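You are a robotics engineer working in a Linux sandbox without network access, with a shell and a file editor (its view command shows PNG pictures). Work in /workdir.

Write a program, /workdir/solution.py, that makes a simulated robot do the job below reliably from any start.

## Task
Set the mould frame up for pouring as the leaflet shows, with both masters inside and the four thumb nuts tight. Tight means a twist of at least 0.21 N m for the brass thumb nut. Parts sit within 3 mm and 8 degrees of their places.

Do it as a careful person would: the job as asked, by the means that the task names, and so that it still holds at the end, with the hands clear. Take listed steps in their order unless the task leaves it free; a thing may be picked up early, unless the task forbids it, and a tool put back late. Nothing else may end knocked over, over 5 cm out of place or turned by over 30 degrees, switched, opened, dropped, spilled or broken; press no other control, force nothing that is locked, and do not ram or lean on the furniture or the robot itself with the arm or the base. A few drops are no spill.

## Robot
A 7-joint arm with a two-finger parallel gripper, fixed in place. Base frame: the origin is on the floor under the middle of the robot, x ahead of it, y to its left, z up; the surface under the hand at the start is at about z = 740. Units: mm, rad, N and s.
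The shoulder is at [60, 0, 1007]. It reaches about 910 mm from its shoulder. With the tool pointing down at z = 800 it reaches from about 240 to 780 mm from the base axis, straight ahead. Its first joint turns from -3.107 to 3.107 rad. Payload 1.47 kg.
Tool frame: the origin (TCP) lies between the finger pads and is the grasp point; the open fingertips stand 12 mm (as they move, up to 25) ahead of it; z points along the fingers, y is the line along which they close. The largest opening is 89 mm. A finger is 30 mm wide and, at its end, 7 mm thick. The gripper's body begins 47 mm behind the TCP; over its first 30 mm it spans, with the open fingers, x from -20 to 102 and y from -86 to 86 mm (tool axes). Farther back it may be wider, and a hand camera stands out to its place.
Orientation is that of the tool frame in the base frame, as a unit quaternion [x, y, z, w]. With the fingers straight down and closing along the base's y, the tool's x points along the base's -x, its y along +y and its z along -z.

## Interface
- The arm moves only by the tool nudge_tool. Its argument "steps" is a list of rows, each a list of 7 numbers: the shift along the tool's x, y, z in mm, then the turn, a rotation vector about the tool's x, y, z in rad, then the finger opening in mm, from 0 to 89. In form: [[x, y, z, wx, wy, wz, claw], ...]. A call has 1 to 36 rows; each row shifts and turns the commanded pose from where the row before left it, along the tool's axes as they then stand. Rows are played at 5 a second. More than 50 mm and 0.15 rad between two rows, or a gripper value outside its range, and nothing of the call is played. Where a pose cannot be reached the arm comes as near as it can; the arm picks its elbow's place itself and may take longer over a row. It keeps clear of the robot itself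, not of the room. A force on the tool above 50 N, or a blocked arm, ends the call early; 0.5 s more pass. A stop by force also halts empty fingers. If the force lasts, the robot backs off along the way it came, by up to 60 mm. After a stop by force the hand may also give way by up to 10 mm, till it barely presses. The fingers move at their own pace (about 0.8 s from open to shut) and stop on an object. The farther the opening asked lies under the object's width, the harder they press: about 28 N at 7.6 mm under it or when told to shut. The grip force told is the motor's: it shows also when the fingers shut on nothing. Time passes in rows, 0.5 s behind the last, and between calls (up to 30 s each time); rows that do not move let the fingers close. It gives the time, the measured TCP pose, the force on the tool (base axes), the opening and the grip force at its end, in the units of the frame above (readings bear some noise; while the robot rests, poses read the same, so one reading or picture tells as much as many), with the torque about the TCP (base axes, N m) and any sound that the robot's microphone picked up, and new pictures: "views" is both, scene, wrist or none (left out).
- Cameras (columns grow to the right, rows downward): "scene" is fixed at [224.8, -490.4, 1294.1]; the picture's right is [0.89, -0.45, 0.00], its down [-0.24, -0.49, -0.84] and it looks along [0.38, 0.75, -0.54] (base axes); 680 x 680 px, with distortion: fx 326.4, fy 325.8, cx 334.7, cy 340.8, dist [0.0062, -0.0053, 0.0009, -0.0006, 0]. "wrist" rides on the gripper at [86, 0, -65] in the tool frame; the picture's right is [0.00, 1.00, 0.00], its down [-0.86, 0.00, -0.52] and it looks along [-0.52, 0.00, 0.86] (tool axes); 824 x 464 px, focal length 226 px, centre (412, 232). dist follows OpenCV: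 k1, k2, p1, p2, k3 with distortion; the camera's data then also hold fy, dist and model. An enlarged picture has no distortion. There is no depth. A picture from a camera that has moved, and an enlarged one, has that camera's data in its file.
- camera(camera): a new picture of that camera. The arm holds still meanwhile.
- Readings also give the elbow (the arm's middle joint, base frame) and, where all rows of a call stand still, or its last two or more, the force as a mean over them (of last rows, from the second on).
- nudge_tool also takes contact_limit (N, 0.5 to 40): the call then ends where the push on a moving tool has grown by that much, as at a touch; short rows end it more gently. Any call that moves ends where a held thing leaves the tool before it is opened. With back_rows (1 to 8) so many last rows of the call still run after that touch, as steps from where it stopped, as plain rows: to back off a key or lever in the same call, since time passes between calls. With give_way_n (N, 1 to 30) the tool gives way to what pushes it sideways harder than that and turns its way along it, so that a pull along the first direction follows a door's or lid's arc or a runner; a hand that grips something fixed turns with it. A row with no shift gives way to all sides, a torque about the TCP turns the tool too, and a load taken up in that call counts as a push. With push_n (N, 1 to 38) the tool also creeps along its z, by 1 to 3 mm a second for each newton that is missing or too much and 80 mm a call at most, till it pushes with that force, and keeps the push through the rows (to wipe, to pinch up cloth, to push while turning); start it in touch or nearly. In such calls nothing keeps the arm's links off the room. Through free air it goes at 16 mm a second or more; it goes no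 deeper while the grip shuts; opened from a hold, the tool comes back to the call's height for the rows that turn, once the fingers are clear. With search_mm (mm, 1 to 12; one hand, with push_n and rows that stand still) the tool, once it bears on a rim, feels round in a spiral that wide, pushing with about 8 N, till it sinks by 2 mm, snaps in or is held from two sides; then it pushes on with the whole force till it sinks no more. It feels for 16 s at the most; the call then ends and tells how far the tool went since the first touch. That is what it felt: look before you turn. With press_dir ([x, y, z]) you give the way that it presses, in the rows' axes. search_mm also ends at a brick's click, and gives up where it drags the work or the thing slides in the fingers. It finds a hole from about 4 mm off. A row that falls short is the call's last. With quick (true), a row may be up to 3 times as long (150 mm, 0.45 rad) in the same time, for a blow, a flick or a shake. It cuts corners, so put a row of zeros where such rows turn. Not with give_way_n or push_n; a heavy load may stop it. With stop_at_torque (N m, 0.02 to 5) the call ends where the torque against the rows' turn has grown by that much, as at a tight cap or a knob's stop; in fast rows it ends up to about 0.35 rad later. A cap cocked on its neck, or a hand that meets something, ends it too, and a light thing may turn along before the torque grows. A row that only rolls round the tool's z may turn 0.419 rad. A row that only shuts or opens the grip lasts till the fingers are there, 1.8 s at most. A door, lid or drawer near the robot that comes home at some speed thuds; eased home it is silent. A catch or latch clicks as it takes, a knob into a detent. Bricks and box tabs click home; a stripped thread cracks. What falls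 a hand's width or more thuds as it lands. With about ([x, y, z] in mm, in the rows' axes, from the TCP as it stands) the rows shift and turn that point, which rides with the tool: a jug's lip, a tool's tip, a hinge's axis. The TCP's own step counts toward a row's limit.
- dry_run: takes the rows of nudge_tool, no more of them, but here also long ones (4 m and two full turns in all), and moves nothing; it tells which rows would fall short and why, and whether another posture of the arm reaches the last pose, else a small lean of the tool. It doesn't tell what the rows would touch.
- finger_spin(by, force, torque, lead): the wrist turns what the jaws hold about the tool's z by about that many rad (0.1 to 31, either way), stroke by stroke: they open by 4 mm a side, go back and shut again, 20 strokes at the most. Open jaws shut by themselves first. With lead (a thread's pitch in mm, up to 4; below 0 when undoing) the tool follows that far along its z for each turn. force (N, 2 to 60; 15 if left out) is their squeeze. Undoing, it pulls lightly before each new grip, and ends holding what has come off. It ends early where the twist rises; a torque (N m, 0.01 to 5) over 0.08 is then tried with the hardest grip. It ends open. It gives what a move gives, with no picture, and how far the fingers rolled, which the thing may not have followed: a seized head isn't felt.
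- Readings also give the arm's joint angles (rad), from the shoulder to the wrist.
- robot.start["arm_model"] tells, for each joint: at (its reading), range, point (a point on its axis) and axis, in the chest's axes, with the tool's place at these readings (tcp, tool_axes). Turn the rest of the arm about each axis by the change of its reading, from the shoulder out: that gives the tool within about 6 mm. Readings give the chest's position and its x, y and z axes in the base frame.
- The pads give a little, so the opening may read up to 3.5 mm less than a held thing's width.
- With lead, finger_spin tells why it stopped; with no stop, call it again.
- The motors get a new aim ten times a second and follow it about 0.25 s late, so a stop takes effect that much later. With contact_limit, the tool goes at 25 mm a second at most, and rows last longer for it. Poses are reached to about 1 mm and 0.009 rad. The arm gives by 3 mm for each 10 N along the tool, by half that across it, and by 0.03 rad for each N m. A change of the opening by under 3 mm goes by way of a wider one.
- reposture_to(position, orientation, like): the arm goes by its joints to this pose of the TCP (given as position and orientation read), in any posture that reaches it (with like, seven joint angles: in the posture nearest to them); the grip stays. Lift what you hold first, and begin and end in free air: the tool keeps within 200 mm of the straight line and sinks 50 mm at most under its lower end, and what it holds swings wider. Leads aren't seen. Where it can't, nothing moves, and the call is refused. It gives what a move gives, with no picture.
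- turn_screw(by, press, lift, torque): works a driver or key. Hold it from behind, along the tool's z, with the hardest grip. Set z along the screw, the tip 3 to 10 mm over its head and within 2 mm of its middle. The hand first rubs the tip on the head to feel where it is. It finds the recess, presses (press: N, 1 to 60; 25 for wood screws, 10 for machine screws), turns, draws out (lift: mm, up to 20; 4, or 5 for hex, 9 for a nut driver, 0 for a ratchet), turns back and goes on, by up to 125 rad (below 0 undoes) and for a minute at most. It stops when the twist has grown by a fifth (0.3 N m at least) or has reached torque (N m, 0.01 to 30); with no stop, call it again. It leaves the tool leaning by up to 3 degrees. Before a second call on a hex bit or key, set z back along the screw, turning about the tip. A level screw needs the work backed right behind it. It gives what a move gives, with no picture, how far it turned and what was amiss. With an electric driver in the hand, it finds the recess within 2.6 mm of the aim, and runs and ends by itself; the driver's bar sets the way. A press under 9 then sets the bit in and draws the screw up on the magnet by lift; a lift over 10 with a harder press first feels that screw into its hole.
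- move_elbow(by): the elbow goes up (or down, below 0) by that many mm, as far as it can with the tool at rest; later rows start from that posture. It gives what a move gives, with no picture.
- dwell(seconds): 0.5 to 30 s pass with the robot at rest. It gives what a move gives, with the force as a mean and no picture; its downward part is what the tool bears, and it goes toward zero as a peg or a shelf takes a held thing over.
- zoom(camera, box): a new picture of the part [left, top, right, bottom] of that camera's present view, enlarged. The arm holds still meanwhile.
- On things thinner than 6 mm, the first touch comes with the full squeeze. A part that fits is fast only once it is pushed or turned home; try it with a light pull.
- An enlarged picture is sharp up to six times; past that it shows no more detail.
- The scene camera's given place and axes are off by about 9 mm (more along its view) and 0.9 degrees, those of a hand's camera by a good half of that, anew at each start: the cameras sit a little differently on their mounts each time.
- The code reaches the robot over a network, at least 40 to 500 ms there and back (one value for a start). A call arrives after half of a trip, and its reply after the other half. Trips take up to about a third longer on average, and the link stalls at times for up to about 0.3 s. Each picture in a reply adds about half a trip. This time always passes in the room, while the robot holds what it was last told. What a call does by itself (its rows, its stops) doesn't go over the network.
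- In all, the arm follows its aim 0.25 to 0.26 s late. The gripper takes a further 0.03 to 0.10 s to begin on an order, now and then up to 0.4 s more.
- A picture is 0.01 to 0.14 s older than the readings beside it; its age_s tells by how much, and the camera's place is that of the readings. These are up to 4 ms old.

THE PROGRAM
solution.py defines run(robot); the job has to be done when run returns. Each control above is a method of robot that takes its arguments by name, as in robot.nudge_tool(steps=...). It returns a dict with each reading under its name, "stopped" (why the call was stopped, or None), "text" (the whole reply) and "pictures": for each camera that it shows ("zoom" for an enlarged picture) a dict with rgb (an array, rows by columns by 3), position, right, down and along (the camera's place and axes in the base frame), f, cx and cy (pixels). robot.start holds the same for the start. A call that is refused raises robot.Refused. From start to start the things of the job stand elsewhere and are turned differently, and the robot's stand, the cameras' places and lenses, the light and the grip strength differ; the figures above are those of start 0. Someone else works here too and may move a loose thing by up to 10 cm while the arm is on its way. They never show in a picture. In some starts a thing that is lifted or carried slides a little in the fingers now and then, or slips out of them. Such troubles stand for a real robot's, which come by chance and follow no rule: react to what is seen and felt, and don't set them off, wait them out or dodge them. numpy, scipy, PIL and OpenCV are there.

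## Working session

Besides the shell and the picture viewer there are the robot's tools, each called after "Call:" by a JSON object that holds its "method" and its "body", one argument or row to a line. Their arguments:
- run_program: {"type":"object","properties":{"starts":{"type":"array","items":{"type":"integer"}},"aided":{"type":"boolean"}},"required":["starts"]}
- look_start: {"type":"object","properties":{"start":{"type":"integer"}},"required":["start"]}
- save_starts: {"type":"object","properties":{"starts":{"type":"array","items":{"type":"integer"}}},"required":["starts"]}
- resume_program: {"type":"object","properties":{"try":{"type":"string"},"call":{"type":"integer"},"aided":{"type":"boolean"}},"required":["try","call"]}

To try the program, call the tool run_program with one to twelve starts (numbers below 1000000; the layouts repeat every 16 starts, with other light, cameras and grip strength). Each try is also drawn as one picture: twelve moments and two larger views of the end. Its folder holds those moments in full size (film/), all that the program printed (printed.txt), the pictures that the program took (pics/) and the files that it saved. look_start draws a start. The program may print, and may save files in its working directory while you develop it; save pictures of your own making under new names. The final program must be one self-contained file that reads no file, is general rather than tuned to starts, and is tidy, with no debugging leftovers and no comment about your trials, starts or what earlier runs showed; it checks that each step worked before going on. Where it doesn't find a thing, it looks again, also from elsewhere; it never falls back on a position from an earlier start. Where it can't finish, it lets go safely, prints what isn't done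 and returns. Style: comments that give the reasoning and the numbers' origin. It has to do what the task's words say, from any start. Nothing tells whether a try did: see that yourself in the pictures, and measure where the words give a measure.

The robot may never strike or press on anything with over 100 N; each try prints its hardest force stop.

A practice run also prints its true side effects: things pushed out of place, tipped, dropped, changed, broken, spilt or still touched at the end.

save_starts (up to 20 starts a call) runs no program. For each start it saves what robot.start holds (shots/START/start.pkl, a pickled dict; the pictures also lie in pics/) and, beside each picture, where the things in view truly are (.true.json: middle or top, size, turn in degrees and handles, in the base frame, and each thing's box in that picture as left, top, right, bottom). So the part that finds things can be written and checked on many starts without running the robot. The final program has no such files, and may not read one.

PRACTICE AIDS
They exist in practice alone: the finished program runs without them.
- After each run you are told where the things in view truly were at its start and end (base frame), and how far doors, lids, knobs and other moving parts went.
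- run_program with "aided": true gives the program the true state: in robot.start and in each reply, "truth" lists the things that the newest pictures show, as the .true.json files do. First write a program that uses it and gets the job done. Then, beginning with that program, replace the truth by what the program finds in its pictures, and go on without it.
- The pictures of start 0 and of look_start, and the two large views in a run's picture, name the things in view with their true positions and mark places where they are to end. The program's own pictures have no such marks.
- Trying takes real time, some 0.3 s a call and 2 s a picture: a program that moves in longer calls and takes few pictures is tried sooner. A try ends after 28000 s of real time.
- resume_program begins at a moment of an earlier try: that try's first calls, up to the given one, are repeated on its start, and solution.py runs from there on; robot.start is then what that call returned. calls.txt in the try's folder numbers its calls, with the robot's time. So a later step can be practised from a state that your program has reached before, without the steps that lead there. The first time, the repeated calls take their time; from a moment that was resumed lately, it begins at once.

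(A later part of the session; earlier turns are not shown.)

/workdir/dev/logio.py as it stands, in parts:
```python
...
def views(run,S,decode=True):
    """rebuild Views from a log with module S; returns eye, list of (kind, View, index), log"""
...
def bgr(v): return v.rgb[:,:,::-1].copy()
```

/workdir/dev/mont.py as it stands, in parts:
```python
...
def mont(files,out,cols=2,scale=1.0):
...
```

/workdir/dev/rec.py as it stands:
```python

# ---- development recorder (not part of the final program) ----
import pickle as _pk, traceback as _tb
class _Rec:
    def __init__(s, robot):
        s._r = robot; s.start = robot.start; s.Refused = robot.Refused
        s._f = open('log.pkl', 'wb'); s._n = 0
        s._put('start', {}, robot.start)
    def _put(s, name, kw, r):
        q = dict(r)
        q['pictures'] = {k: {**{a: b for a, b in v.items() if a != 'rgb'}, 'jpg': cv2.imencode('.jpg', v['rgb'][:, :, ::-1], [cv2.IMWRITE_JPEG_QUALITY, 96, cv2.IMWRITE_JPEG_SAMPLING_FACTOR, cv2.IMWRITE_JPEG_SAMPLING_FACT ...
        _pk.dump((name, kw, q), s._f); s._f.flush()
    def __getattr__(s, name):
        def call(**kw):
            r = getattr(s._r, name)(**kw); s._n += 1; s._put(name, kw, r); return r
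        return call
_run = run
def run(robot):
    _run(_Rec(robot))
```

```bash
cd /workdir && ls dev dev/src && wc -l dev/src/*.py && cat dev/build.sh && cat dev/src/a_head.py dev/src/b_parts.py
```

```text
dev:
ba.py
build.sh
cal8.pkl
geo1.py
lib0.py
logio.py
mont.py
o_cal.py
rec.py
sol.py
src
t_data.py

dev/src:
a_head.py
b_parts.py
c_arm.py
d_view.py
e_fit.py
f_find.py
  145 dev/src/a_head.py
   92 dev/src/b_parts.py
  108 dev/src/c_arm.py
   98 dev/src/d_view.py
  172 dev/src/e_fit.py
   63 dev/src/f_find.py
  678 total
#!/bin/bash
# usage: build.sh [final | extra files...]
cd /workdir
cat dev/src/*.py > dev/sol.py
if [ "$1" = final ]; then cp dev/sol.py solution.py; else cat dev/sol.py "$@" dev/rec.py > solution.py; fi
python3 -m py_compile solution.py && wc -l solution.py
"""Sets the mould frame up for pouring, in the leaflet's order.

Keys, masters, corner posts, short walls, long walls, top plate, thumb nuts, funnel.

All finding is done with the wrist camera, whose mount is first calibrated on the mould's floor. Things are found
roughly by colour in wide pictures, then to a few tenths of a millimetre by fitting their outline in enlarged ones.
Each part is looked at before the grasp, in the fingers and in its place. Units: mm, rad, N, s.
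"""
import functools
import itertools

import cv2
import numpy as np
from scipy.optimize import least_squares
from scipy.spatial import ConvexHull
from scipy.spatial.transform import Rotation

X, Y, Z = np.eye(3)
DEG = np.pi / 180


class Trouble(Exception):
    """A step did not work out; the text says which and how."""


# ---------------------------------------------------------------------------------------------------------------------
# Geometry
# ---------------------------------------------------------------------------------------------------------------------

def norm(v):
    return np.linalg.norm(v, axis=-1)


def unit(v):
    return v / np.maximum(norm(v), 1e-9)[..., None]


def wrap(angle, period=2 * np.pi):
    return (angle + period / 2) % period - period / 2


def turn(vector):
    return cv2.Rodrigues(np.asarray(vector, float))[0]


def turn_vector(matrix):
    return Rotation.from_matrix(matrix).as_rotvec()


def level(angle):
    """The horizontal unit vector with this heading."""
    return np.array([np.cos(angle), np.sin(angle), 0.0])


def heading(v):
    return np.arctan2(v[1], v[0])


class Pose:
    """A rigid frame: place p and axes R (as columns). Calling it takes points from that frame to its parent."""

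    def __init__(self, p=(0, 0, 0), R=np.eye(3)):
        self.p, self.R = np.array(p, float), np.array(R, float)

    def __call__(self, points):
        return np.asarray(points, float) @ self.R.T + self.p

    def __matmul__(self, other):
        return Pose(self(other.p), self.R @ other.R)

    def inv(self):
        return Pose(-self.p @ self.R, self.R.T)

    def shifted(self, by):
        return Pose(self.p + by, self.R)

    def turned(self, vector, about):
        R = turn(vector)
        return Pose(R @ (self.p - about) + about, R @ self.R)

    @property
    def yaw(self):
        return heading(self.R[:, 0])

    @property
    def lean(self):
        """The angle between its z axis and straight up."""
        return np.arccos(np.clip(self.R[2, 2], -1, 1))


def upright(p, yaw=0.0):
    return Pose(p, turn(Z * yaw))


def tool_axes(yaw, tilt=0.0):
    """Fingers down with the camera toward the heading yaw, then swung by tilt toward the camera's side."""
    return turn(Z * yaw) @ np.diag([1.0, -1.0, -1.0]) @ turn(Y * tilt)


def box(x, y, z):
    """The corners of a box; each extent is (from, to) or a half width."""
    return np.array(list(itertools.product(*[(-e, e) if np.isscalar(e) else e for e in (x, y, z)])), float)


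def lathe(*profile, sides=32):
    """The corners of a convex solid of revolution with this (radius, height) profile."""
    ring = np.array([level(a) for a in np.arange(sides) * 2 * np.pi / sides])
    return np.concatenate([ring * r + Z * h for r, h in profile])


class Solid:
    """A shape made of convex pieces, each given by its corners."""

    def __init__(self, *pieces):
        self.pieces = pieces
        self.hulls = [ConvexHull(piece) for piece in pieces]
        self.planes = [np.unique(hull.equations.round(5), axis=0) for hull in self.hulls]
        self.corners = np.concatenate(pieces)
        self.middle = (self.corners.min(0) + self.corners.max(0)) / 2
        self.size = np.ptp(self.corners, axis=0)

    def hides(self, eye, points, margin=0.0):
        """Which points lie behind the solid, grown by margin, for this eye (all in the solid's frame)."""
        hidden = np.zeros(len(points), bool)
        for planes in self.planes:
            outside = planes[:, :3] @ eye + planes[:, 3] - margin
            closing = (eye - points) @ planes[:, :3].T
            crossing = outside / np.where(abs(closing) < 1e-9, 1e-9, closing)
            enters = np.where(closing >= 0, crossing, 0).max(1)
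            leaves = np.where(closing < 0, crossing, 1).min(1)
            hidden |= np.maximum(enters, 0) < np.minimum(leaves, 1)
        return hidden

    def skin(self, spacing):
        """Points that cover the surface, at most about this far apart."""
        points = []
        for piece, hull in zip(self.pieces, self.hulls):
            for a, b, c in piece[hull.simplices]:
                n = int(max(norm(b - a), norm(c - a), norm(c - b)) / spacing * 1.5) + 1
                i, j = np.nonzero(np.add.outer(np.arange(n + 1), np.arange(n + 1)) <= n)
                points.append(a + np.outer(i / n, b - a) + np.outer(j / n, c - a))
        points = np.concatenate([self.corners] + points)
        return points[np.unique(np.round(points / spacing * 1.3), axis=0, return_index=True)[1]]


# ---------------------------------------------------------------------------------------------------------------------
# The hand and the things of the job
# ---------------------------------------------------------------------------------------------------------------------

def gripper_boxes(opening):
    """The hand as boxes (frame, half sizes) in the tool frame, measured in pictures of it from two sides."""
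    tip, half = tip_reach(opening), opening / 2

    def block(x, y, z):
        corners = box(x, y, z)
        return Pose(corners.mean(0)), np.ptp(corners, axis=0) / 2

    def link(a, b, wide):
        a, b = np.array([0, *a]), np.array([0, *b])
        return Pose((a + b) / 2, turn(X * np.arctan2(*(b - a)[:0:-1]))), np.array([wide, norm(b - a) / 2 + 5, 6])

    boxes = [block(22, 52, (-70, -47)), block(38, 52, (-190, -70)),  # body
             block((-57, -30), 25, (-120, -78)),  # connector
             block((66, 110), 16, (-102, -55)), block((30, 80), 6, (-125, -80)),  # camera and its bracket
             block(48, 48, (-300, -190))]  # wrist
    knuckle = np.array([52 + 0.3 * opening, -38 - 0.3 * opening])
    for side in (1, -1):
        inner, outer = (side * (half + 11), tip - 46), (side * (half + 26), tip - 61)
        boxes += [block(15.5, (side * half, side * (half + 7)), (tip - 39, tip)),  # pad
                  block(8, (side * (half + 7), side * (half + 13.5)), (tip - 46, tip - 8)),  # its backing
                  link(inner, (side * 20, -76), 14), link(inner, outer, 9), link(outer, knuckle * (side, 1), 9)]
    return boxes


@functools.cache
def gripper_solid(opening):
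    """What the hand's own camera can see of the hand."""
    boxes = gripper_boxes(opening)
    return Solid(*[frame(box(*half)) for frame, half in boxes[:1] + boxes[6:]])


def rim(height, depth, outlines=(), holes=(), spacing=3.0):
    """Points along the edges of a level face, the way out of the face at each, and how deep its side walls go.

    An outline is a list of corners with the face on its left; a hole is (x, y, radius).
    """
    points, outward = [], []
    for corners in outlines:
        corners = np.array([(*corner, height) for corner in corners], float)
        for a, b in zip(corners, np.roll(corners, -1, 0)):
            n = max(2, int(norm(b - a) / spacing))
            points += [a + (b - a) * (i + 1) / (n + 1) for i in range(n)]
            outward += [np.cross(unit(b - a), Z)] * n
    for x, y, radius in holes:
        n = max(16, int(2 * np.pi * radius / spacing))
        for angle in np.arange(n) * 2 * np.pi / n:
            points.append((x, y, height) + radius * level(angle))
            outward.append(-level(angle))
    return np.array(points), np.array(outward), depth


def mirrored(*corners):
    """The whole outline of a shape with two mirror lines, from its corners in the first quadrant."""
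    half = list(corners) + [(-x, y) for x, y in corners[::-1]]
    return half + [(-x, -y) for x, y in half]


def chroma(colours):
    """Red and blue against green, as logarithms: these don't change with the brightness."""
    logs = np.log(colours + 6.0)
    return logs[..., 0] - logs[..., 1], logs[..., 2] - logs[..., 1]


def ramp(value, zero, one):
    return np.clip((value - zero) / (one - zero), 0, 1)


def any_colour(colours):
    return np.full(colours.shape[:-1], 0.62)


class Kind:
    samples = 140
    rim = None

    def __init__(self, name, solid, likeness, **more):
        self.name, self.solid, self.likeness = name, solid, likeness
        self.__dict__.update(more)


FLOOR_TOP = 24.0
KEY_HOLES = [(x, y) for x in (-40, 40) for y in (-30, 30)]
FLOOR_HOLES = [(x, y, 5.5) for x, y in KEY_HOLES] + [(-22, 0, 12.5), (24, 0, 9.5)]
FLOOR = Kind("mould frame base", Solid(box(61.9, 46.9, (16, 24))), None,
             rim=rim(FLOOR_TOP, 8, [mirrored((61.9, 38.4), (53.4, 38.4), (53.4, 46.9))], FLOOR_HOLES))
```

```bash
cd /workdir && cat dev/src/c_arm.py dev/src/d_view.py
```

```text
# ---------------------------------------------------------------------------------------------------------------------
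# The arm
# ---------------------------------------------------------------------------------------------------------------------

SHOULDER = np.array([60.0, 0.0, 1007.0])
WIDE_OPEN = 89.0
ROLL_LIMIT = 2.9  # the last joint ends at 3.05 rad either way


def tip_reach(opening):
    """How far the fingertips stand ahead of the TCP: 12 mm when wide open, and they swing on 55 mm links."""
    return np.sqrt(55.0 ** 2 - (opening / 2 - 9.0) ** 2) - 30.0


def bearing(p):
    return heading(p - SHOULDER)


def wrist_point(tool):
    """Where the forearm ends: by the arm model 247 mm behind the TCP and 76 mm off the tool's axis, robot side."""
    behind = tool.p - 247 * tool.R[:, 2]
    out = level(bearing(behind))
    return behind - 76 * unit(out - tool.R[:, 2] * (out @ tool.R[:, 2]))


def roll_and_swing(tool):
    """The tool's orientation as the wrist's roll (0: camera away from the robot) and a swing from straight down."""
    axis = np.cross(-Z, tool.R[:, 2])
    swing = unit(axis) * np.arctan2(norm(axis), -tool.R[2, 2])
    return wrap(heading(turn(-swing) @ tool.R[:, 0]) - bearing(tool.p)), swing


def in_reach(tool):
    """Upper arm and forearm together are 649 mm long by the arm model; under 180 mm the elbow folds up."""
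    wrist = wrist_point(tool) - SHOULDER
    return 165 < norm(wrist) < 643 and norm(wrist[:2]) > 110 and abs(roll_and_swing(tool)[0]) < ROLL_LIMIT


def way_between(a, b, step=45.0):
    """Poses from a to b on a straight line, one for each row, with the wrist rolling the way that its joint allows."""
    (roll_a, swing_a), (roll_b, swing_b) = roll_and_swing(a), roll_and_swing(b)
    for n in itertools.count(max(1, int(np.ceil(norm(b.p - a.p) / step)), int(abs(roll_b - roll_a) / 0.2))):
        way = [a]
        for s in np.arange(1, n + 1) / n:
            p = a.p + s * (b.p - a.p)
            yaw = bearing(p) + roll_a + s * (roll_b - roll_a)
            way.append(Pose(p, turn(swing_a + s * (swing_b - swing_a)) @ tool_axes(yaw)))
        if all(np.trace(c.R.T @ d.R) > 1 + 2 * np.cos(0.145) for c, d in zip(way, way[1:])):
            return way[1:]


class Arm:
    """Moves the tool by its measured pose and keeps the latest readings."""

    def __init__(self, robot):
        self.robot = robot
        self.claw = WIDE_OPEN
        self.note(robot.start)

    def note(self, reply):
        self.reply = reply
        self.tool = Pose(reply["position"], Rotation.from_quat(reply["orientation"]).as_matrix())
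        self.force = np.array(reply.get("mean force", reply["force"]), float)
        self.width = reply["grip_width"]
        return reply["stopped"]

    def play(self, way, **options):
        """Runs the tool through these poses, a row for each; returns why it was stopped, or None."""
        rows = []
        for a, b in zip([self.tool] + way, way):
            step = a.inv() @ b
            rows.append([round(float(v), 5) for v in (*step.p, *turn_vector(step.R), self.claw)])
        for first in range(0, len(rows), 36):
            if self.note(self.robot.nudge_tool(steps=rows[first:first + 36], **options)):
                break
        return self.reply["stopped"]

    def move(self, goal, step=45.0, **options):
        return self.play(way_between(self.tool, goal, step), **options)

    def rest(self):
        self.note(self.robot.dwell(seconds=0.5))

    def grip(self, opening):
        self.claw = float(np.clip(opening, 0, WIDE_OPEN))
        self.play([self.tool])

    def settle(self, goal, across=0.3, along=0.8, angle=0.004, tries=8, point=(0, 0, 0)):
        """Corrects the pose until this point of the tool is where the goal puts it.

        A move ends some 0.4 mm off at random, and the joints stick on corrections under 1 mm till these add up, so it
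        takes a few tries to land within a fit's play.
        """
        for _ in range(tries):
            miss = goal(point) - self.tool(point)
            twist = norm(turn_vector(goal.R @ self.tool.R.T))
            if norm(miss[:2]) < across and abs(miss[2]) < along and twist < angle:
                break
            self.move(goal if twist > angle / 2 else self.tool.shifted(miss))

    def unwind(self):
        """Takes the last joint off its stop, where the roll's sign could not be told from the tool's pose."""
        last = self.reply["joint angles"][6]
        excess = abs(last) - 2.5
        if excess > 0:
            self.play([self.tool @ Pose(R=turn(-Z * np.sign(last) * excess * s)) for s in np.arange(1, 6) / 5])


# ---------------------------------------------------------------------------------------------------------------------
# The wrist camera
# ---------------------------------------------------------------------------------------------------------------------

# The camera in the tool frame as the robot's data give it. Its true seat is found anew at each start.
NOMINAL_MOUNT = Pose([86.26, 0, -64.6], turn(-Y * np.arctan2(0.5169, 0.856)) @ turn(Z * np.pi / 2))


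class View:
    """One wrist picture, with the tool's pose and the fingers' opening at that moment."""

    def __init__(self, eye, picture, tool, opening):
        self.eye, self.tool, self.opening = eye, tool, opening
        self.rgb = picture["rgb"]
        self.f = picture["f"]
        self.centre = np.array([picture["cx"], picture["cy"]]) - 0.5  # cx and cy count from the first pixel's corner
        self.size = np.array(self.rgb.shape[1::-1])
        axes = np.column_stack([picture["right"], picture["down"], picture["along"]])
        self.told = Pose(picture["position"], Rotation.from_matrix(axes).as_matrix()) @ NOMINAL_MOUNT.inv()
        self.axes = turn(turn_vector(tool.R @ self.told.R.T) / 2) @ self.told.R

    @property
    def hand(self):
        """The tool's pose as the mean of the arm's reading and the camera's data, whose noises are independent."""
        return Pose((self.told.p - self.eye.offset + self.tool.p) / 2, self.axes)

    @property
    def camera(self):
        return self.hand @ self.eye.mount

    def project(self, points, camera=None):
        seen = (camera or self.camera).inv()(points)
        return seen[..., :2] / np.maximum(seen[..., 2:], 1.0) * self.f + self.centre

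    def rays(self, pixels):
        flat = (np.asarray(pixels, float) - self.centre) / self.f
        return unit(np.concatenate([flat, np.ones_like(flat[..., :1])], -1) @ self.camera.R.T)

    def shows(self, points, border=3):
        """Which points are in the picture and not behind the gripper."""
        pixels = self.project(points)
        shown = ((pixels > border) & (pixels < self.size - 1 - border)).all(-1)
        in_tool = self.hand.inv()(points[shown])
        shown[shown] = ~gripper_solid(round(self.opening)).hides(self.eye.mount.p, in_tool, 0.6)
        return shown

    @property
    def open_part(self):
        """A mask of the pixels that the gripper leaves free."""
        mask = np.ones(self.rgb.shape[:2], np.uint8)
        for piece in gripper_solid(round(self.opening)).pieces:
            cv2.fillConvexPoly(mask, cv2.convexHull(self.project(piece, self.eye.mount).astype(np.int32)), 0)
        return cv2.erode(mask, np.ones((5, 5)))

    def colours(self, pixels, blur=0.7):
        """The picture's colours at these pixels (an array of rows by columns by 2), freed of the colour cast."""
        image = cv2.GaussianBlur(self.rgb.astype(np.float32), (0, 0), blur)
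        pixels = pixels.astype(np.float32)
        sampled = cv2.remap(image, pixels[..., 0], pixels[..., 1], cv2.INTER_LINEAR, borderMode=cv2.BORDER_REPLICATE)
        return sampled * self.eye.gains.astype(np.float32)


class Eye:
    """Takes wrist pictures and holds what is learnt about the camera."""

    def __init__(self, arm):
        self.arm = arm
        self.mount = NOMINAL_MOUNT
        self.gains = np.ones(3)
        self.offset = np.zeros(3)  # the camera's data and the arm's readings differ by a constant of about 1 mm
        self.offsets = []
        self.wide = self.view(arm.robot.start["pictures"]["wrist"])

    def view(self, picture):
        view = View(self, picture, self.arm.tool, self.arm.width)
        self.offsets.append(view.told.p - view.tool.p)
        self.offset = np.median(self.offsets, axis=0)
        return view

    def look(self, at=None):
        """A wide picture, or the largest enlargement that holds all the points given."""
        self.arm.rest()
        if at is None:
            return self.view(self.arm.robot.camera(camera="wrist")["pictures"]["wrist"])
        size = self.wide.size
        pixels = np.clip(self.wide.project(at, self.arm.tool @ self.mount), 0, size)
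        low, high = pixels.min(0), pixels.max(0)
        span = size * np.clip(((high - low) / size).max(), 1 / 6, 0.95)  # past six times there is no more detail
        corner = np.clip((low + high - span) / 2, 0, size - span)
        reply = self.arm.robot.zoom(camera="wrist", box=[float(v) for v in (*corner, *(corner + span))])
        return self.view(reply["pictures"]["zoom"])

    def aimed(self, target, yaw, tilt, distance, off_axis=0.0):
        """The tool's pose from which the target is this far away and off_axis (rad) above the picture's middle."""
        R = tool_axes(yaw, tilt)
        return Pose(target - R @ self.mount(distance * np.array([0, -np.sin(off_axis), np.cos(off_axis)])), R)
```

```bash
cd /workdir && cat dev/src/e_fit.py dev/src/f_find.py; cat dev/t_data.py dev/o_cal.py dev/logio.py dev/rec.py dev/mont.py
```

```text
# ---------------------------------------------------------------------------------------------------------------------
# Fitting a thing's outline to pictures
# ---------------------------------------------------------------------------------------------------------------------

def silhouette(solid, view, pose, count=140):
    """Points on the solid's outline in this view (in the solid's frame) and the outward normals in the picture."""
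    flat = [view.project(pose(piece)) for piece in solid.pieces]
    loops = [cv2.convexHull(pixels.astype(np.float32), returnPoints=False)[:, 0] for pixels in flat]
    sides = [np.roll(pixels[loop], -1, 0) - pixels[loop] for pixels, loop in zip(flat, loops)]
    outward = [unit(side[:, ::-1] * (1, -1)) for side in sides]
    spacing = max(2.0, 2 * np.ptp(np.concatenate(flat), axis=0).sum() / count)
    points, normals = [], []
    for i, (piece, loop) in enumerate(zip(solid.pieces, loops)):
        run_up = np.r_[0, np.cumsum(norm(sides[i]))]
        place = np.interp(np.arange(spacing / 2, run_up[-1], spacing), run_up, np.arange(len(run_up)))
        k, share = place.astype(int), place[:, None] % 1
        found = piece[loop[k]] * (1 - share) + piece[np.roll(loop, -1)[k]] * share
        beside = view.project(pose(found)) + 1.5 * outward[i][k]
        free = np.ones(len(k), bool)
        for j in range(len(loops)):
            if j != i:
                free &= ((beside[:, None] - flat[j][loops[j]]) * outward[j]).sum(2).max(1) > 0
        points.append(found[free])
        normals.append(outward[i][k][free])
    return np.concatenate(points), np.concatenate(normals)


def face_edges(rim, view, pose):
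    """The edges of a top face: points, outward normals in the picture, and whether a side wall shows beyond each."""
    points, outward, depth = rim
    pixels = view.project(pose(points))
    normals = unit(view.project(pose(points + 0.1 * np.cross(Z, outward))) - pixels)[:, ::-1] * (1, -1)
    normals *= np.sign(((view.project(pose(points + 0.1 * outward)) - pixels) * normals).sum(1))[:, None]
    wall = ((view.project(pose(points - Z * depth)) - pixels) * normals).sum(1)
    clear = (wall < 0.5) | (wall > 3)  # a thinner strip of wall would blur two edges into one
    return points[clear], normals[clear], wall[clear] > 3


class Trace:
    """How much the picture looks like the thing's edge, along lines across each point of its expected outline."""

    def __init__(self, kind, view, pose, reach, hiders=()):
        if kind.rim is not None:
            points, normals, walled = face_edges(kind.rim, view, pose)
        else:
            points, normals = silhouette(kind.solid, view, pose, kind.samples)
            walled = np.zeros(len(points), bool)
        self.view, self.expected = view, len(points)
        camera = view.camera
        shown = view.shows(pose(points))
        for solid, place in hiders:
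            back = place.inv()
            shown[shown] = ~solid.hides(back(camera.p), (back @ pose)(points[shown]), 0.3)
        self.points, self.normals, walled = points[shown], normals[shown], walled[shown]
        self.pixels = view.project(pose(self.points))
        self.scale = view.f / max(camera.inv()(pose(kind.solid.middle))[2], 40.0)  # pixels for each mm
        self.half = int(2 * np.clip(reach * self.scale, 4, 200))  # the lines are sampled at half pixels
        self.strength = np.zeros((0, 2 * self.half + 1))
        if len(self.points):
            steps = np.arange(-self.half - 6, self.half + 7) / 2
            colours = view.colours(self.pixels[:, None] + self.normals[:, None] * steps[:, None])
            inner, outer = colours[:, 4:-8], colours[:, 8:-4]
            change = np.where(walled[:, None], (inner - outer).mean(2), norm(inner - outer) / 1.5)
            change = np.maximum(change, 0) / ((inner + outer).mean(2) / 2 + 20)
            self.change, self.strength = change, change / (change + 0.06)
            if kind.likeness:
                like = kind.likeness(colours)
                self.strength *= like[:, :-12] * np.where(walled[:, None], 1, 1 - 0.8 * like[:, 12:])

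    def offsets(self, pose, camera=None):
        return ((self.view.project(pose(self.points), camera) - self.pixels) * self.normals).sum(1)

    def snap(self, pose, window):
        """Picks, on each line, the best edge within window mm of where this pose puts it."""
        steps = np.arange(-self.half, self.half + 1) / 2
        self.edge, self.weight = np.zeros(len(self.points)), np.zeros(len(self.points))
        if len(self.points):
            away = (steps - self.offsets(pose)[:, None]) / max(window * self.scale, 2.0)
            c = self.change
            peaks = (c[:, 1:-1] >= c[:, :-2]) & (c[:, 1:-1] > c[:, 2:])
            score = (self.strength * np.sqrt(c) * np.maximum(1 - away ** 2 / 2, 0))[:, 1:-1] * peaks
            row, k = np.arange(len(c)), score.argmax(1) + 1
            before, at, after = c[row, k - 1], c[row, k], c[row, k + 1]
            self.edge = steps[k] + 0.25 * (after - before) / np.maximum(2 * at - before - after, 1e-6)
            self.weight = np.clip((self.strength[row, k] - 0.25) / 0.3, 0, 1) * (score.max(1) > 0)

    def misses(self, pose, camera=None):
        """How far the picked edges are from the pose's outline, in units of what a good fit leaves."""
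        return (self.offsets(pose, camera) - self.edge) / np.hypot(0.6, 0.12 * self.scale)


def search_lines(traces, slopes):
    """The change of pose, in units of its spread, that puts most of the outline on edges: a shrinking random search."""
    generator = np.random.default_rng(0)
    free = slopes[0].shape[1]
    tries = np.r_[np.zeros((1, free)), generator.uniform(-2.2, 2.2, (1499, free))]
    for size in (0.5, 0.25, 0.12, 0.06, 0.03):
        score = -0.004 * (tries ** 2).sum(1) * sum(len(slope) for slope in slopes)
        for trace, slope in zip(traces, slopes):
            if len(slope):
                width = 2 * int(np.median(norm(slope)) * size * 0.7) + 3
                soft = cv2.blur(cv2.dilate(trace.strength.astype(np.float32), np.ones((1, width))), (width, 1))
                k = np.clip((tries @ slope.T * 2 + trace.half + 0.5).astype(int), 0, 2 * trace.half)
                score += soft[np.arange(len(slope)), k].sum(1)
        best = tries[np.argsort(-score)[:20]]
        tries = np.r_[best, np.repeat(best, 30, 0) + generator.normal(0, size / 2, (600, free))]
    return best[0]


class Fit:
    """A thing's pose from its outline in one or more views.

    spread is how far the guess may be off along and about the given axes (0: not at all), turning about pivot.
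    quality is the share of the visible outline that lies on edges, seen the share of the outline that is visible.
    """

    def __init__(self, kind, views, guess, spread, axes=np.eye(3), pivot=None, hiders=(), shifts=None):
        spread = np.array(spread, float)
        basis = np.diag(spread)[spread > 0]
        pivot = guess(kind.solid.middle) if pivot is None else pivot

        def posed(change):
            move = change @ basis
            return guess.turned(axes @ move[3:], pivot).shifted((axes if shifts is None else shifts) @ move[:3])

        change, steps = np.zeros(len(basis)), 0.01 * np.eye(len(basis))
        reach = 2.5 * (spread[:3].max() + spread[3:].max() * norm(guess(kind.solid.corners) - pivot).max())
        traces = [Trace(kind, view, guess, reach, hiders) for view in views]
        if len(basis):
            change = search_lines(traces, [np.array([t.offsets(posed(s)) * 100 for s in steps]).T for t in traces])
        for window in (0.5 + 0.05 * reach, 0.5, 0.35):
            traces = [Trace(kind, view, posed(change), 1.5 * window, hiders) for view in views]
            for trace in traces:
                trace.snap(posed(change), window)
            weight = np.concatenate([trace.weight for trace in traces])
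            misses = np.array([np.concatenate([trace.misses(posed(change + s)) for trace in traces])
                               for s in [0, *steps]])
            slope, step = (misses[1:] - misses[0]).T * 100, np.zeros(len(basis))
            for _ in range(8):
                # Neighbouring points share their errors, so that five of them count as one.
                trust = 0.2 * weight / (1 + (misses[0] + slope @ step) ** 2)
                step = -np.linalg.solve(slope.T * trust @ slope + np.eye(len(basis)), slope.T * trust @ misses[0] + change)
            change = change + step
        self.pose, self.traces, self.camera = posed(change), traces, views[0].camera
        self.seen = len(weight) / max(sum(trace.expected for trace in traces), 1)
        self.quality = float(((abs(misses[0] + slope @ step) < 2) & (weight > 0.3)).sum() / max(len(weight), 12))


def top_view(view, centre, half, step=1.0):
    """The picture laid on the level plane through centre, as rows of y and columns of x, and where it shows it."""
    ticks = np.arange(-half, half + step / 2, step)
    points = centre + ticks[None, :, None] * X + ticks[:, None, None] * Y
    pixels = view.project(points)
    shown = cv2.remap(view.open_part, *pixels.astype(np.float32).transpose(2, 0, 1), cv2.INTER_NEAREST) > 0
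    shrink = step * view.f / norm(view.camera.p - centre)
    return view.colours(pixels, max(0.5, 0.4 * shrink)), shown


def best_match(image, step, pattern, half, yaws):
    """Where and how turned the pattern (a function of points) best matches a top view: score, shift and yaw."""
    ticks = np.arange(-int(half / step), int(half / step) + 1) * step
    points = ticks[None, :, None] * X + ticks[:, None, None] * Y
    found = []
    for yaw in yaws:
        scores = cv2.matchTemplate(image.astype(np.float32), pattern(points @ turn(Z * yaw)).astype(np.float32),
                                   cv2.TM_CCOEFF_NORMED)
        row, column = np.unravel_index(scores.argmax(), scores.shape)
        middle = (len(scores) - 1) / 2
        found.append((scores.max(), np.array([column - middle, row - middle, 0]) * step, yaw))
    return max(found, key=lambda match: match[0])


# ---------------------------------------------------------------------------------------------------------------------
# Finding the base, and calibrating the camera on it
# ---------------------------------------------------------------------------------------------------------------------

def on_floor(points):
    x, y = abs(points[..., 0]), abs(points[..., 1])
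    inside = (x < 53.4) & (y < 46.9) | (x < 61.9) & (y < 38.4)
    for hole_x, hole_y, radius in FLOOR_HOLES:
        inside &= norm(points[..., :2] - (hole_x, hole_y)) > radius
    return inside


def spot_base(view, near, within, depth_error=0.0):
    """Finds the base by its olive floor, which is greener than the bare metal and the mat round it."""
    image, shown = top_view(view, near + Z * FLOOR_TOP, within + 80, 2.5)
    red, blue = chroma(image)
    green = -red - blue
    green -= np.median(green[shown]) if shown.any() else 0
    # The top plate and the walls are far greener than the floor, and would drown it.
    green = np.where(shown & (green < 0.3) & (red > -0.2), np.maximum(green, -0.05), 0)
    green += np.random.default_rng(0).normal(0, 0.02, green.shape)  # so that blank patches match nothing
    _, shift, yaw = best_match(green, 2.5, on_floor, 75, np.arange(0, 180, 5) * DEG)
    tilt = depth_error / 1000
    fits = [Fit(FLOOR, [view], upright(near + shift, yaw + flip), (2, 2, depth_error, tilt, tilt, 0.03),
                shifts=np.column_stack([X, Y, unit(view.camera.p - near - shift)])) for flip in (0, np.pi)]
    return max(fits, key=lambda fit: fit.quality)


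def calibrate(eye, fits, base):
    """The camera's mount and the base's pose that agree best with the floor's edges in all these views.

    Each view's pose may be off by its own noise, about 0.1 mm and 0.6 mrad. The mount is told to be off by a few mm
    and half a degree, more along the view; the table is told to be at about z = 740.
    """
    traces = [fit.traces[0] for fit in fits]
    spread = np.r_[5, 5, 15, 0.01, 0.01, 0.01, 50, 50, 3, 0.5, np.tile([0.1] * 3 + [0.0006] * 3, len(traces))]

    def unpack(values):
        v = values * spread
        mount = NOMINAL_MOUNT @ Pose(v[:3], turn(v[3:6]))
        place = upright(np.r_[base.p[:2], 740] + v[6:9], base.yaw + v[9])
        return mount, place, [Pose(e[:3], turn(e[3:])) for e in v[10:].reshape(-1, 6)]

    def misses(values, i):
        mount, place, noise = unpack(values)
        return traces[i].misses(place, traces[i].view.hand @ noise[i] @ mount)

    trusts = [0.5 * t.weight / (1 + t.misses(fit.pose, fit.camera) ** 2) for t, fit in zip(traces, fits)]
    values, steps = np.zeros(len(spread)), 1e-3 * np.eye(len(spread))
    for _ in range(4):
        matrix, vector = np.eye(len(values)), values.copy()
        for i, trust in enumerate(trusts):
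            own = np.r_[0:10, 10 + 6 * i:16 + 6 * i]
            miss = misses(values, i)
            slope = np.array([misses(values + steps[k], i) - miss for k in own]) * 1e3
            matrix[np.ix_(own, own)] += slope * trust @ slope.T
            vector[own] += slope * trust @ miss
        values -= np.linalg.solve(matrix, vector)
    eye.mount, place, _ = unpack(values)
    calibrate.dbg = values, spread, np.sqrt(np.diag(np.linalg.inv(matrix)))*spread
    return place, np.sqrt(np.mean(values[10:] ** 2))



def run(robot):
    arm = Arm(robot); eye = Eye(arm)
    T = robot.start['truth']
    b = [t for t in T if 'base' in t['name']][0]
    B = np.array([*b['centre'][:2], 764.])
    arm.unwind()
    side = np.sign(roll_and_swing(arm.tool)[0])
    be = bearing(arm.tool.p)
    arm.move(Pose(SHOULDER+level(be)*320+Z*70, tool_axes(be+side*2.8))); eye.look()
    be = bearing(B)
    for roll, tilt, dist, off, lat in [(2.7,0,300,0,0),(2.7,0,200,0.1,60),(1.57,-0.35,210,0.1,0),(1.2,0,190,0.3,-50),(0,0.45,220,0,0),(-1.2,0,200,0,-50),(-1.57,0.5,200,0,0),(-2.7,0,200,0.1,-60)]:
        g = eye.aimed(B, be+side*roll, tilt, dist, off)
        g = g.shifted(g.R[:,1]*lat*side); g.p[2]=max(g.p[2],885)
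        arm.move(g); eye.look(); eye.look(B+box(85,85,0)*0.9)
        print(np.round(arm.tool.p-g.p,1), end='')
    print(arm.reply['joint angles'])
    n = np.radians(45) if B[1]>150 else 0.
    fw, lf = level(n), level(n+np.pi/2)
    for u, v, roll in [(-300,-110,-2.7),(-330,20,-1.4),(-100,-60,0),(100,-60,0),(270,20,1.4),(250,-110,2.7),(0,-130,2.7)]:
        p = B+lf*u+fw*v; p[2]=960
        r = norm((p-SHOULDER)[:2]); p[:2] = SHOULDER[:2]+(p-SHOULDER)[:2]*np.clip(r,270,660)/r
        arm.move(Pose(p, tool_axes(bearing(p)+roll))); eye.look()
    print(arm.reply['joint angles'])
from logio import *
import sol as S,time,sys,pickle
out={}
for s in (1,4,7,12,14,15):
    eye,V,L=views(f'8_{s}',S);t=time.time()
    tb=[t for t in L[0][2]['truth'] if 'base' in t['name']][0]
    v=V[0];near=S.SHOULDER+S.level(S.bearing(v.tool.p))*420;near[2]=740
    f=S.spot_base(v,near,400,12);print(s,tb['centre'],tb['yaw'],f.pose.p,round(f.pose.yaw/S.DEG,1),round(f.quality,2),round(f.seen,2),round(time.time()-t,1))
    base=S.upright([*f.pose.p[:2],740],f.pose.yaw);fits=[]
    for v in V[2:17:2]:
        f=S.spot_base(v,base.p,25,12 if len(fits)<1 else 3);fits.append(f)
        base,r=S.calibrate(eye,fits,base);val,sp,sd=S.calibrate.dbg
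        if len(fits) in (1,5,8): print('  ',round(f.quality,2),round(f.seen,2),(val*sp)[:3],(val*sp)[3:6]*1000,base.p,round(base.yaw/S.DEG,2),r.round(2),sd[:3],sd[3:6]*1000,sd[8].round(2))
    print('  ',val[10:].reshape(-1,6).std(0),[round(f.quality,2) for f in fits],round(time.time()-t,1))
    out[s]=(eye.mount.p,eye.mount.R,base.p,base.yaw)
pickle.dump(out,open('cal8.pkl','wb'))
import pickle,cv2,glob,numpy as np
from scipy.spatial.transform import Rotation as Rot
np.set_printoptions(precision=2,suppress=True,linewidth=200)
def rundir(n):
    n=str(n).split("_")
    return sorted(glob.glob(f"/workdir/runs/{int(n[0]):03d}_"+(f"start{n[1]}" if len(n)>1 else "*")))[0]
def load(n,decode=True):
    f=open(rundir(n)+'/log.pkl','rb');L=[]
    while True:
        try: e=pickle.load(f)
        except (EOFError,pickle.UnpicklingError): break
        if decode:
            for v in e[2].get('pictures',{}).values(): dec(v)
        L.append(e)
    return L
def dec(v):
    if 'rgb' not in v: v['rgb']=cv2.imdecode(v['jpg'],1)[:,:,::-1].copy()
    return v
def views(run,S,decode=True):
    """rebuild Views from a log with module S; returns eye, list of (kind, View, index), log"""
    L=load(run,decode)
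    class Rb: start=L[0][2]
    dec(L[0][2]['pictures']['wrist'])
    arm=S.Arm(Rb);eye=S.Eye(arm);V=[]
    for i,(n,kw,r) in enumerate(L[1:],1):
        if 'position' in r: arm.note(r)
        for k,p in r.get('pictures',{}).items():
            if k=='wrist' or kw.get('camera')=='wrist':
                if 'rgb' not in p: p['rgb']=L[0][2]['pictures']['wrist']['rgb']
                v=eye.view(p);v.kind=k;v.call=i;v.truth=r.get('truth');v.jpg=p['jpg'];V.append(v)
    return eye,V,L
def full(v):
    v.rgb=cv2.imdecode(v.jpg,1)[:,:,::-1].copy();return v
def bgr(v): return v.rgb[:,:,::-1].copy()

# ---- development recorder (not part of the final program) ----
import pickle as _pk, traceback as _tb
class _Rec:
    def __init__(s, robot):
        s._r = robot; s.start = robot.start; s.Refused = robot.Refused
        s._f = open('log.pkl', 'wb'); s._n = 0
        s._put('start', {}, robot.start)
    def _put(s, name, kw, r):
        q = dict(r)
        q['pictures'] = {k: {**{a: b for a, b in v.items() if a != 'rgb'}, 'jpg': cv2.imencode('.jpg', v['rgb'][:, :, ::-1], [cv2.IMWRITE_JPEG_QUALITY, 96, cv2.IMWRITE_JPEG_SAMPLING_FACTOR, cv2.IMWRITE_JPEG_SAMPLING_FACTOR_444])[1]} for k, v in (r.get('pictures') or {}).items()}
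        _pk.dump((name, kw, q), s._f); s._f.flush()
    def __getattr__(s, name):
        def call(**kw):
            r = getattr(s._r, name)(**kw); s._n += 1; s._put(name, kw, r); return r
        return call
_run = run
def run(robot):
    _run(_Rec(robot))
import sys,cv2,numpy as np
def mont(files,out,cols=2,scale=1.0):
    ims=[cv2.imread(f) if isinstance(f,str) else f for f in files]
    h=max(i.shape[0] for i in ims);w=max(i.shape[1] for i in ims)
    rows=(len(ims)+cols-1)//cols
    M=np.zeros((rows*h,cols*w,3),np.uint8)
    for k,i in enumerate(ims):
        i=i.copy()
        if isinstance(files[k],str): cv2.putText(i,files[k].split('/')[-1],(5,18),0,0.6,(0,255,255),1)
        M[k//cols*h:k//cols*h+i.shape[0],k%cols*w:k%cols*w+i.shape[1]]=i
    if scale!=1: M=cv2.resize(M,None,fx=scale,fy=scale,interpolation=cv2.INTER_AREA)
    cv2.imwrite(out,M)
if __name__=='__main__':
    mont(sys.argv[4:],sys.argv[1],int(sys.argv[2]),float(sys.argv[3]))
```

View /workdir/start0/pics/000_scene.png

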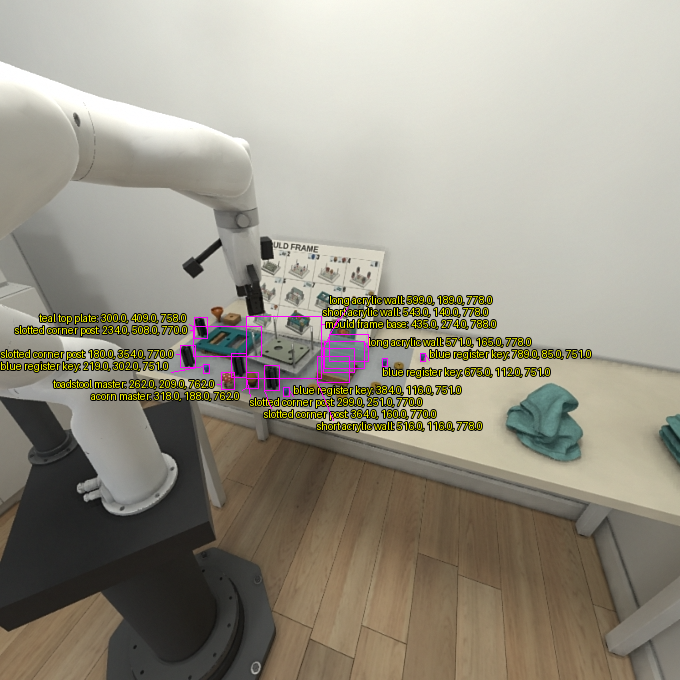

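```bash
cd /workdir && ls runs runs/004* runs/004*/pics | head -120; cd dev && OMP_NUM_THREADS=1 python3 -c "
from logio import *
from mont import mont
import sol as S
eye,V,L=views('8_7',S)
mont([bgr(v) for v in [V[0]]+V[17:24]],'../pics/m.png',2,1.0)
"
```

```text
runs:
002_start0
003_start0
004_start0
005_start0
005_start2
006_start0
007_start0
008_start1
008_start12
008_start14
008_start15
008_start4
008_start7

runs/004_start0:
calls.txt
film
film.png
pics
printed.txt
solution.py

runs/004_start0/pics:
000_scene.json
000_scene.png
000_wrist.json
000_wrist.png
001_wrist.json
001_wrist.png
002_zoom.json
002_zoom.png
003_wrist.json
003_wrist.png
004_zoom.json
004_zoom.png
005_wrist.json
005_wrist.png
006_zoom.json
006_zoom.png
007_wrist.json
007_wrist.png
009_zoom.json
009_zoom.png
010_wrist.json
010_wrist.png
011_zoom.json
011_zoom.png
012_wrist.json
012_wrist.png
013_zoom.json
013_zoom.png
014_wrist.json
014_wrist.png
016_zoom.json
016_zoom.png
017_wrist.json
017_wrist.png
018_zoom.json
018_zoom.png
019_wrist.json
019_wrist.png
020_zoom.json
020_zoom.png
021_wrist.json
021_wrist.png
022_zoom.json
022_zoom.png
023_wrist.json
023_wrist.png
025_zoom.json
025_zoom.png
026_wrist.json
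026_wrist.png
027_zoom.json
027_zoom.png
028_wrist.json
028_wrist.png
030_zoom.json
030_zoom.png
031_wrist.json
031_wrist.png
032_zoom.json
032_zoom.png
033_wrist.json
033_wrist.png
035_zoom.json
035_zoom.png
036_wrist.json
036_wrist.png
037_zoom.json
037_zoom.png
```

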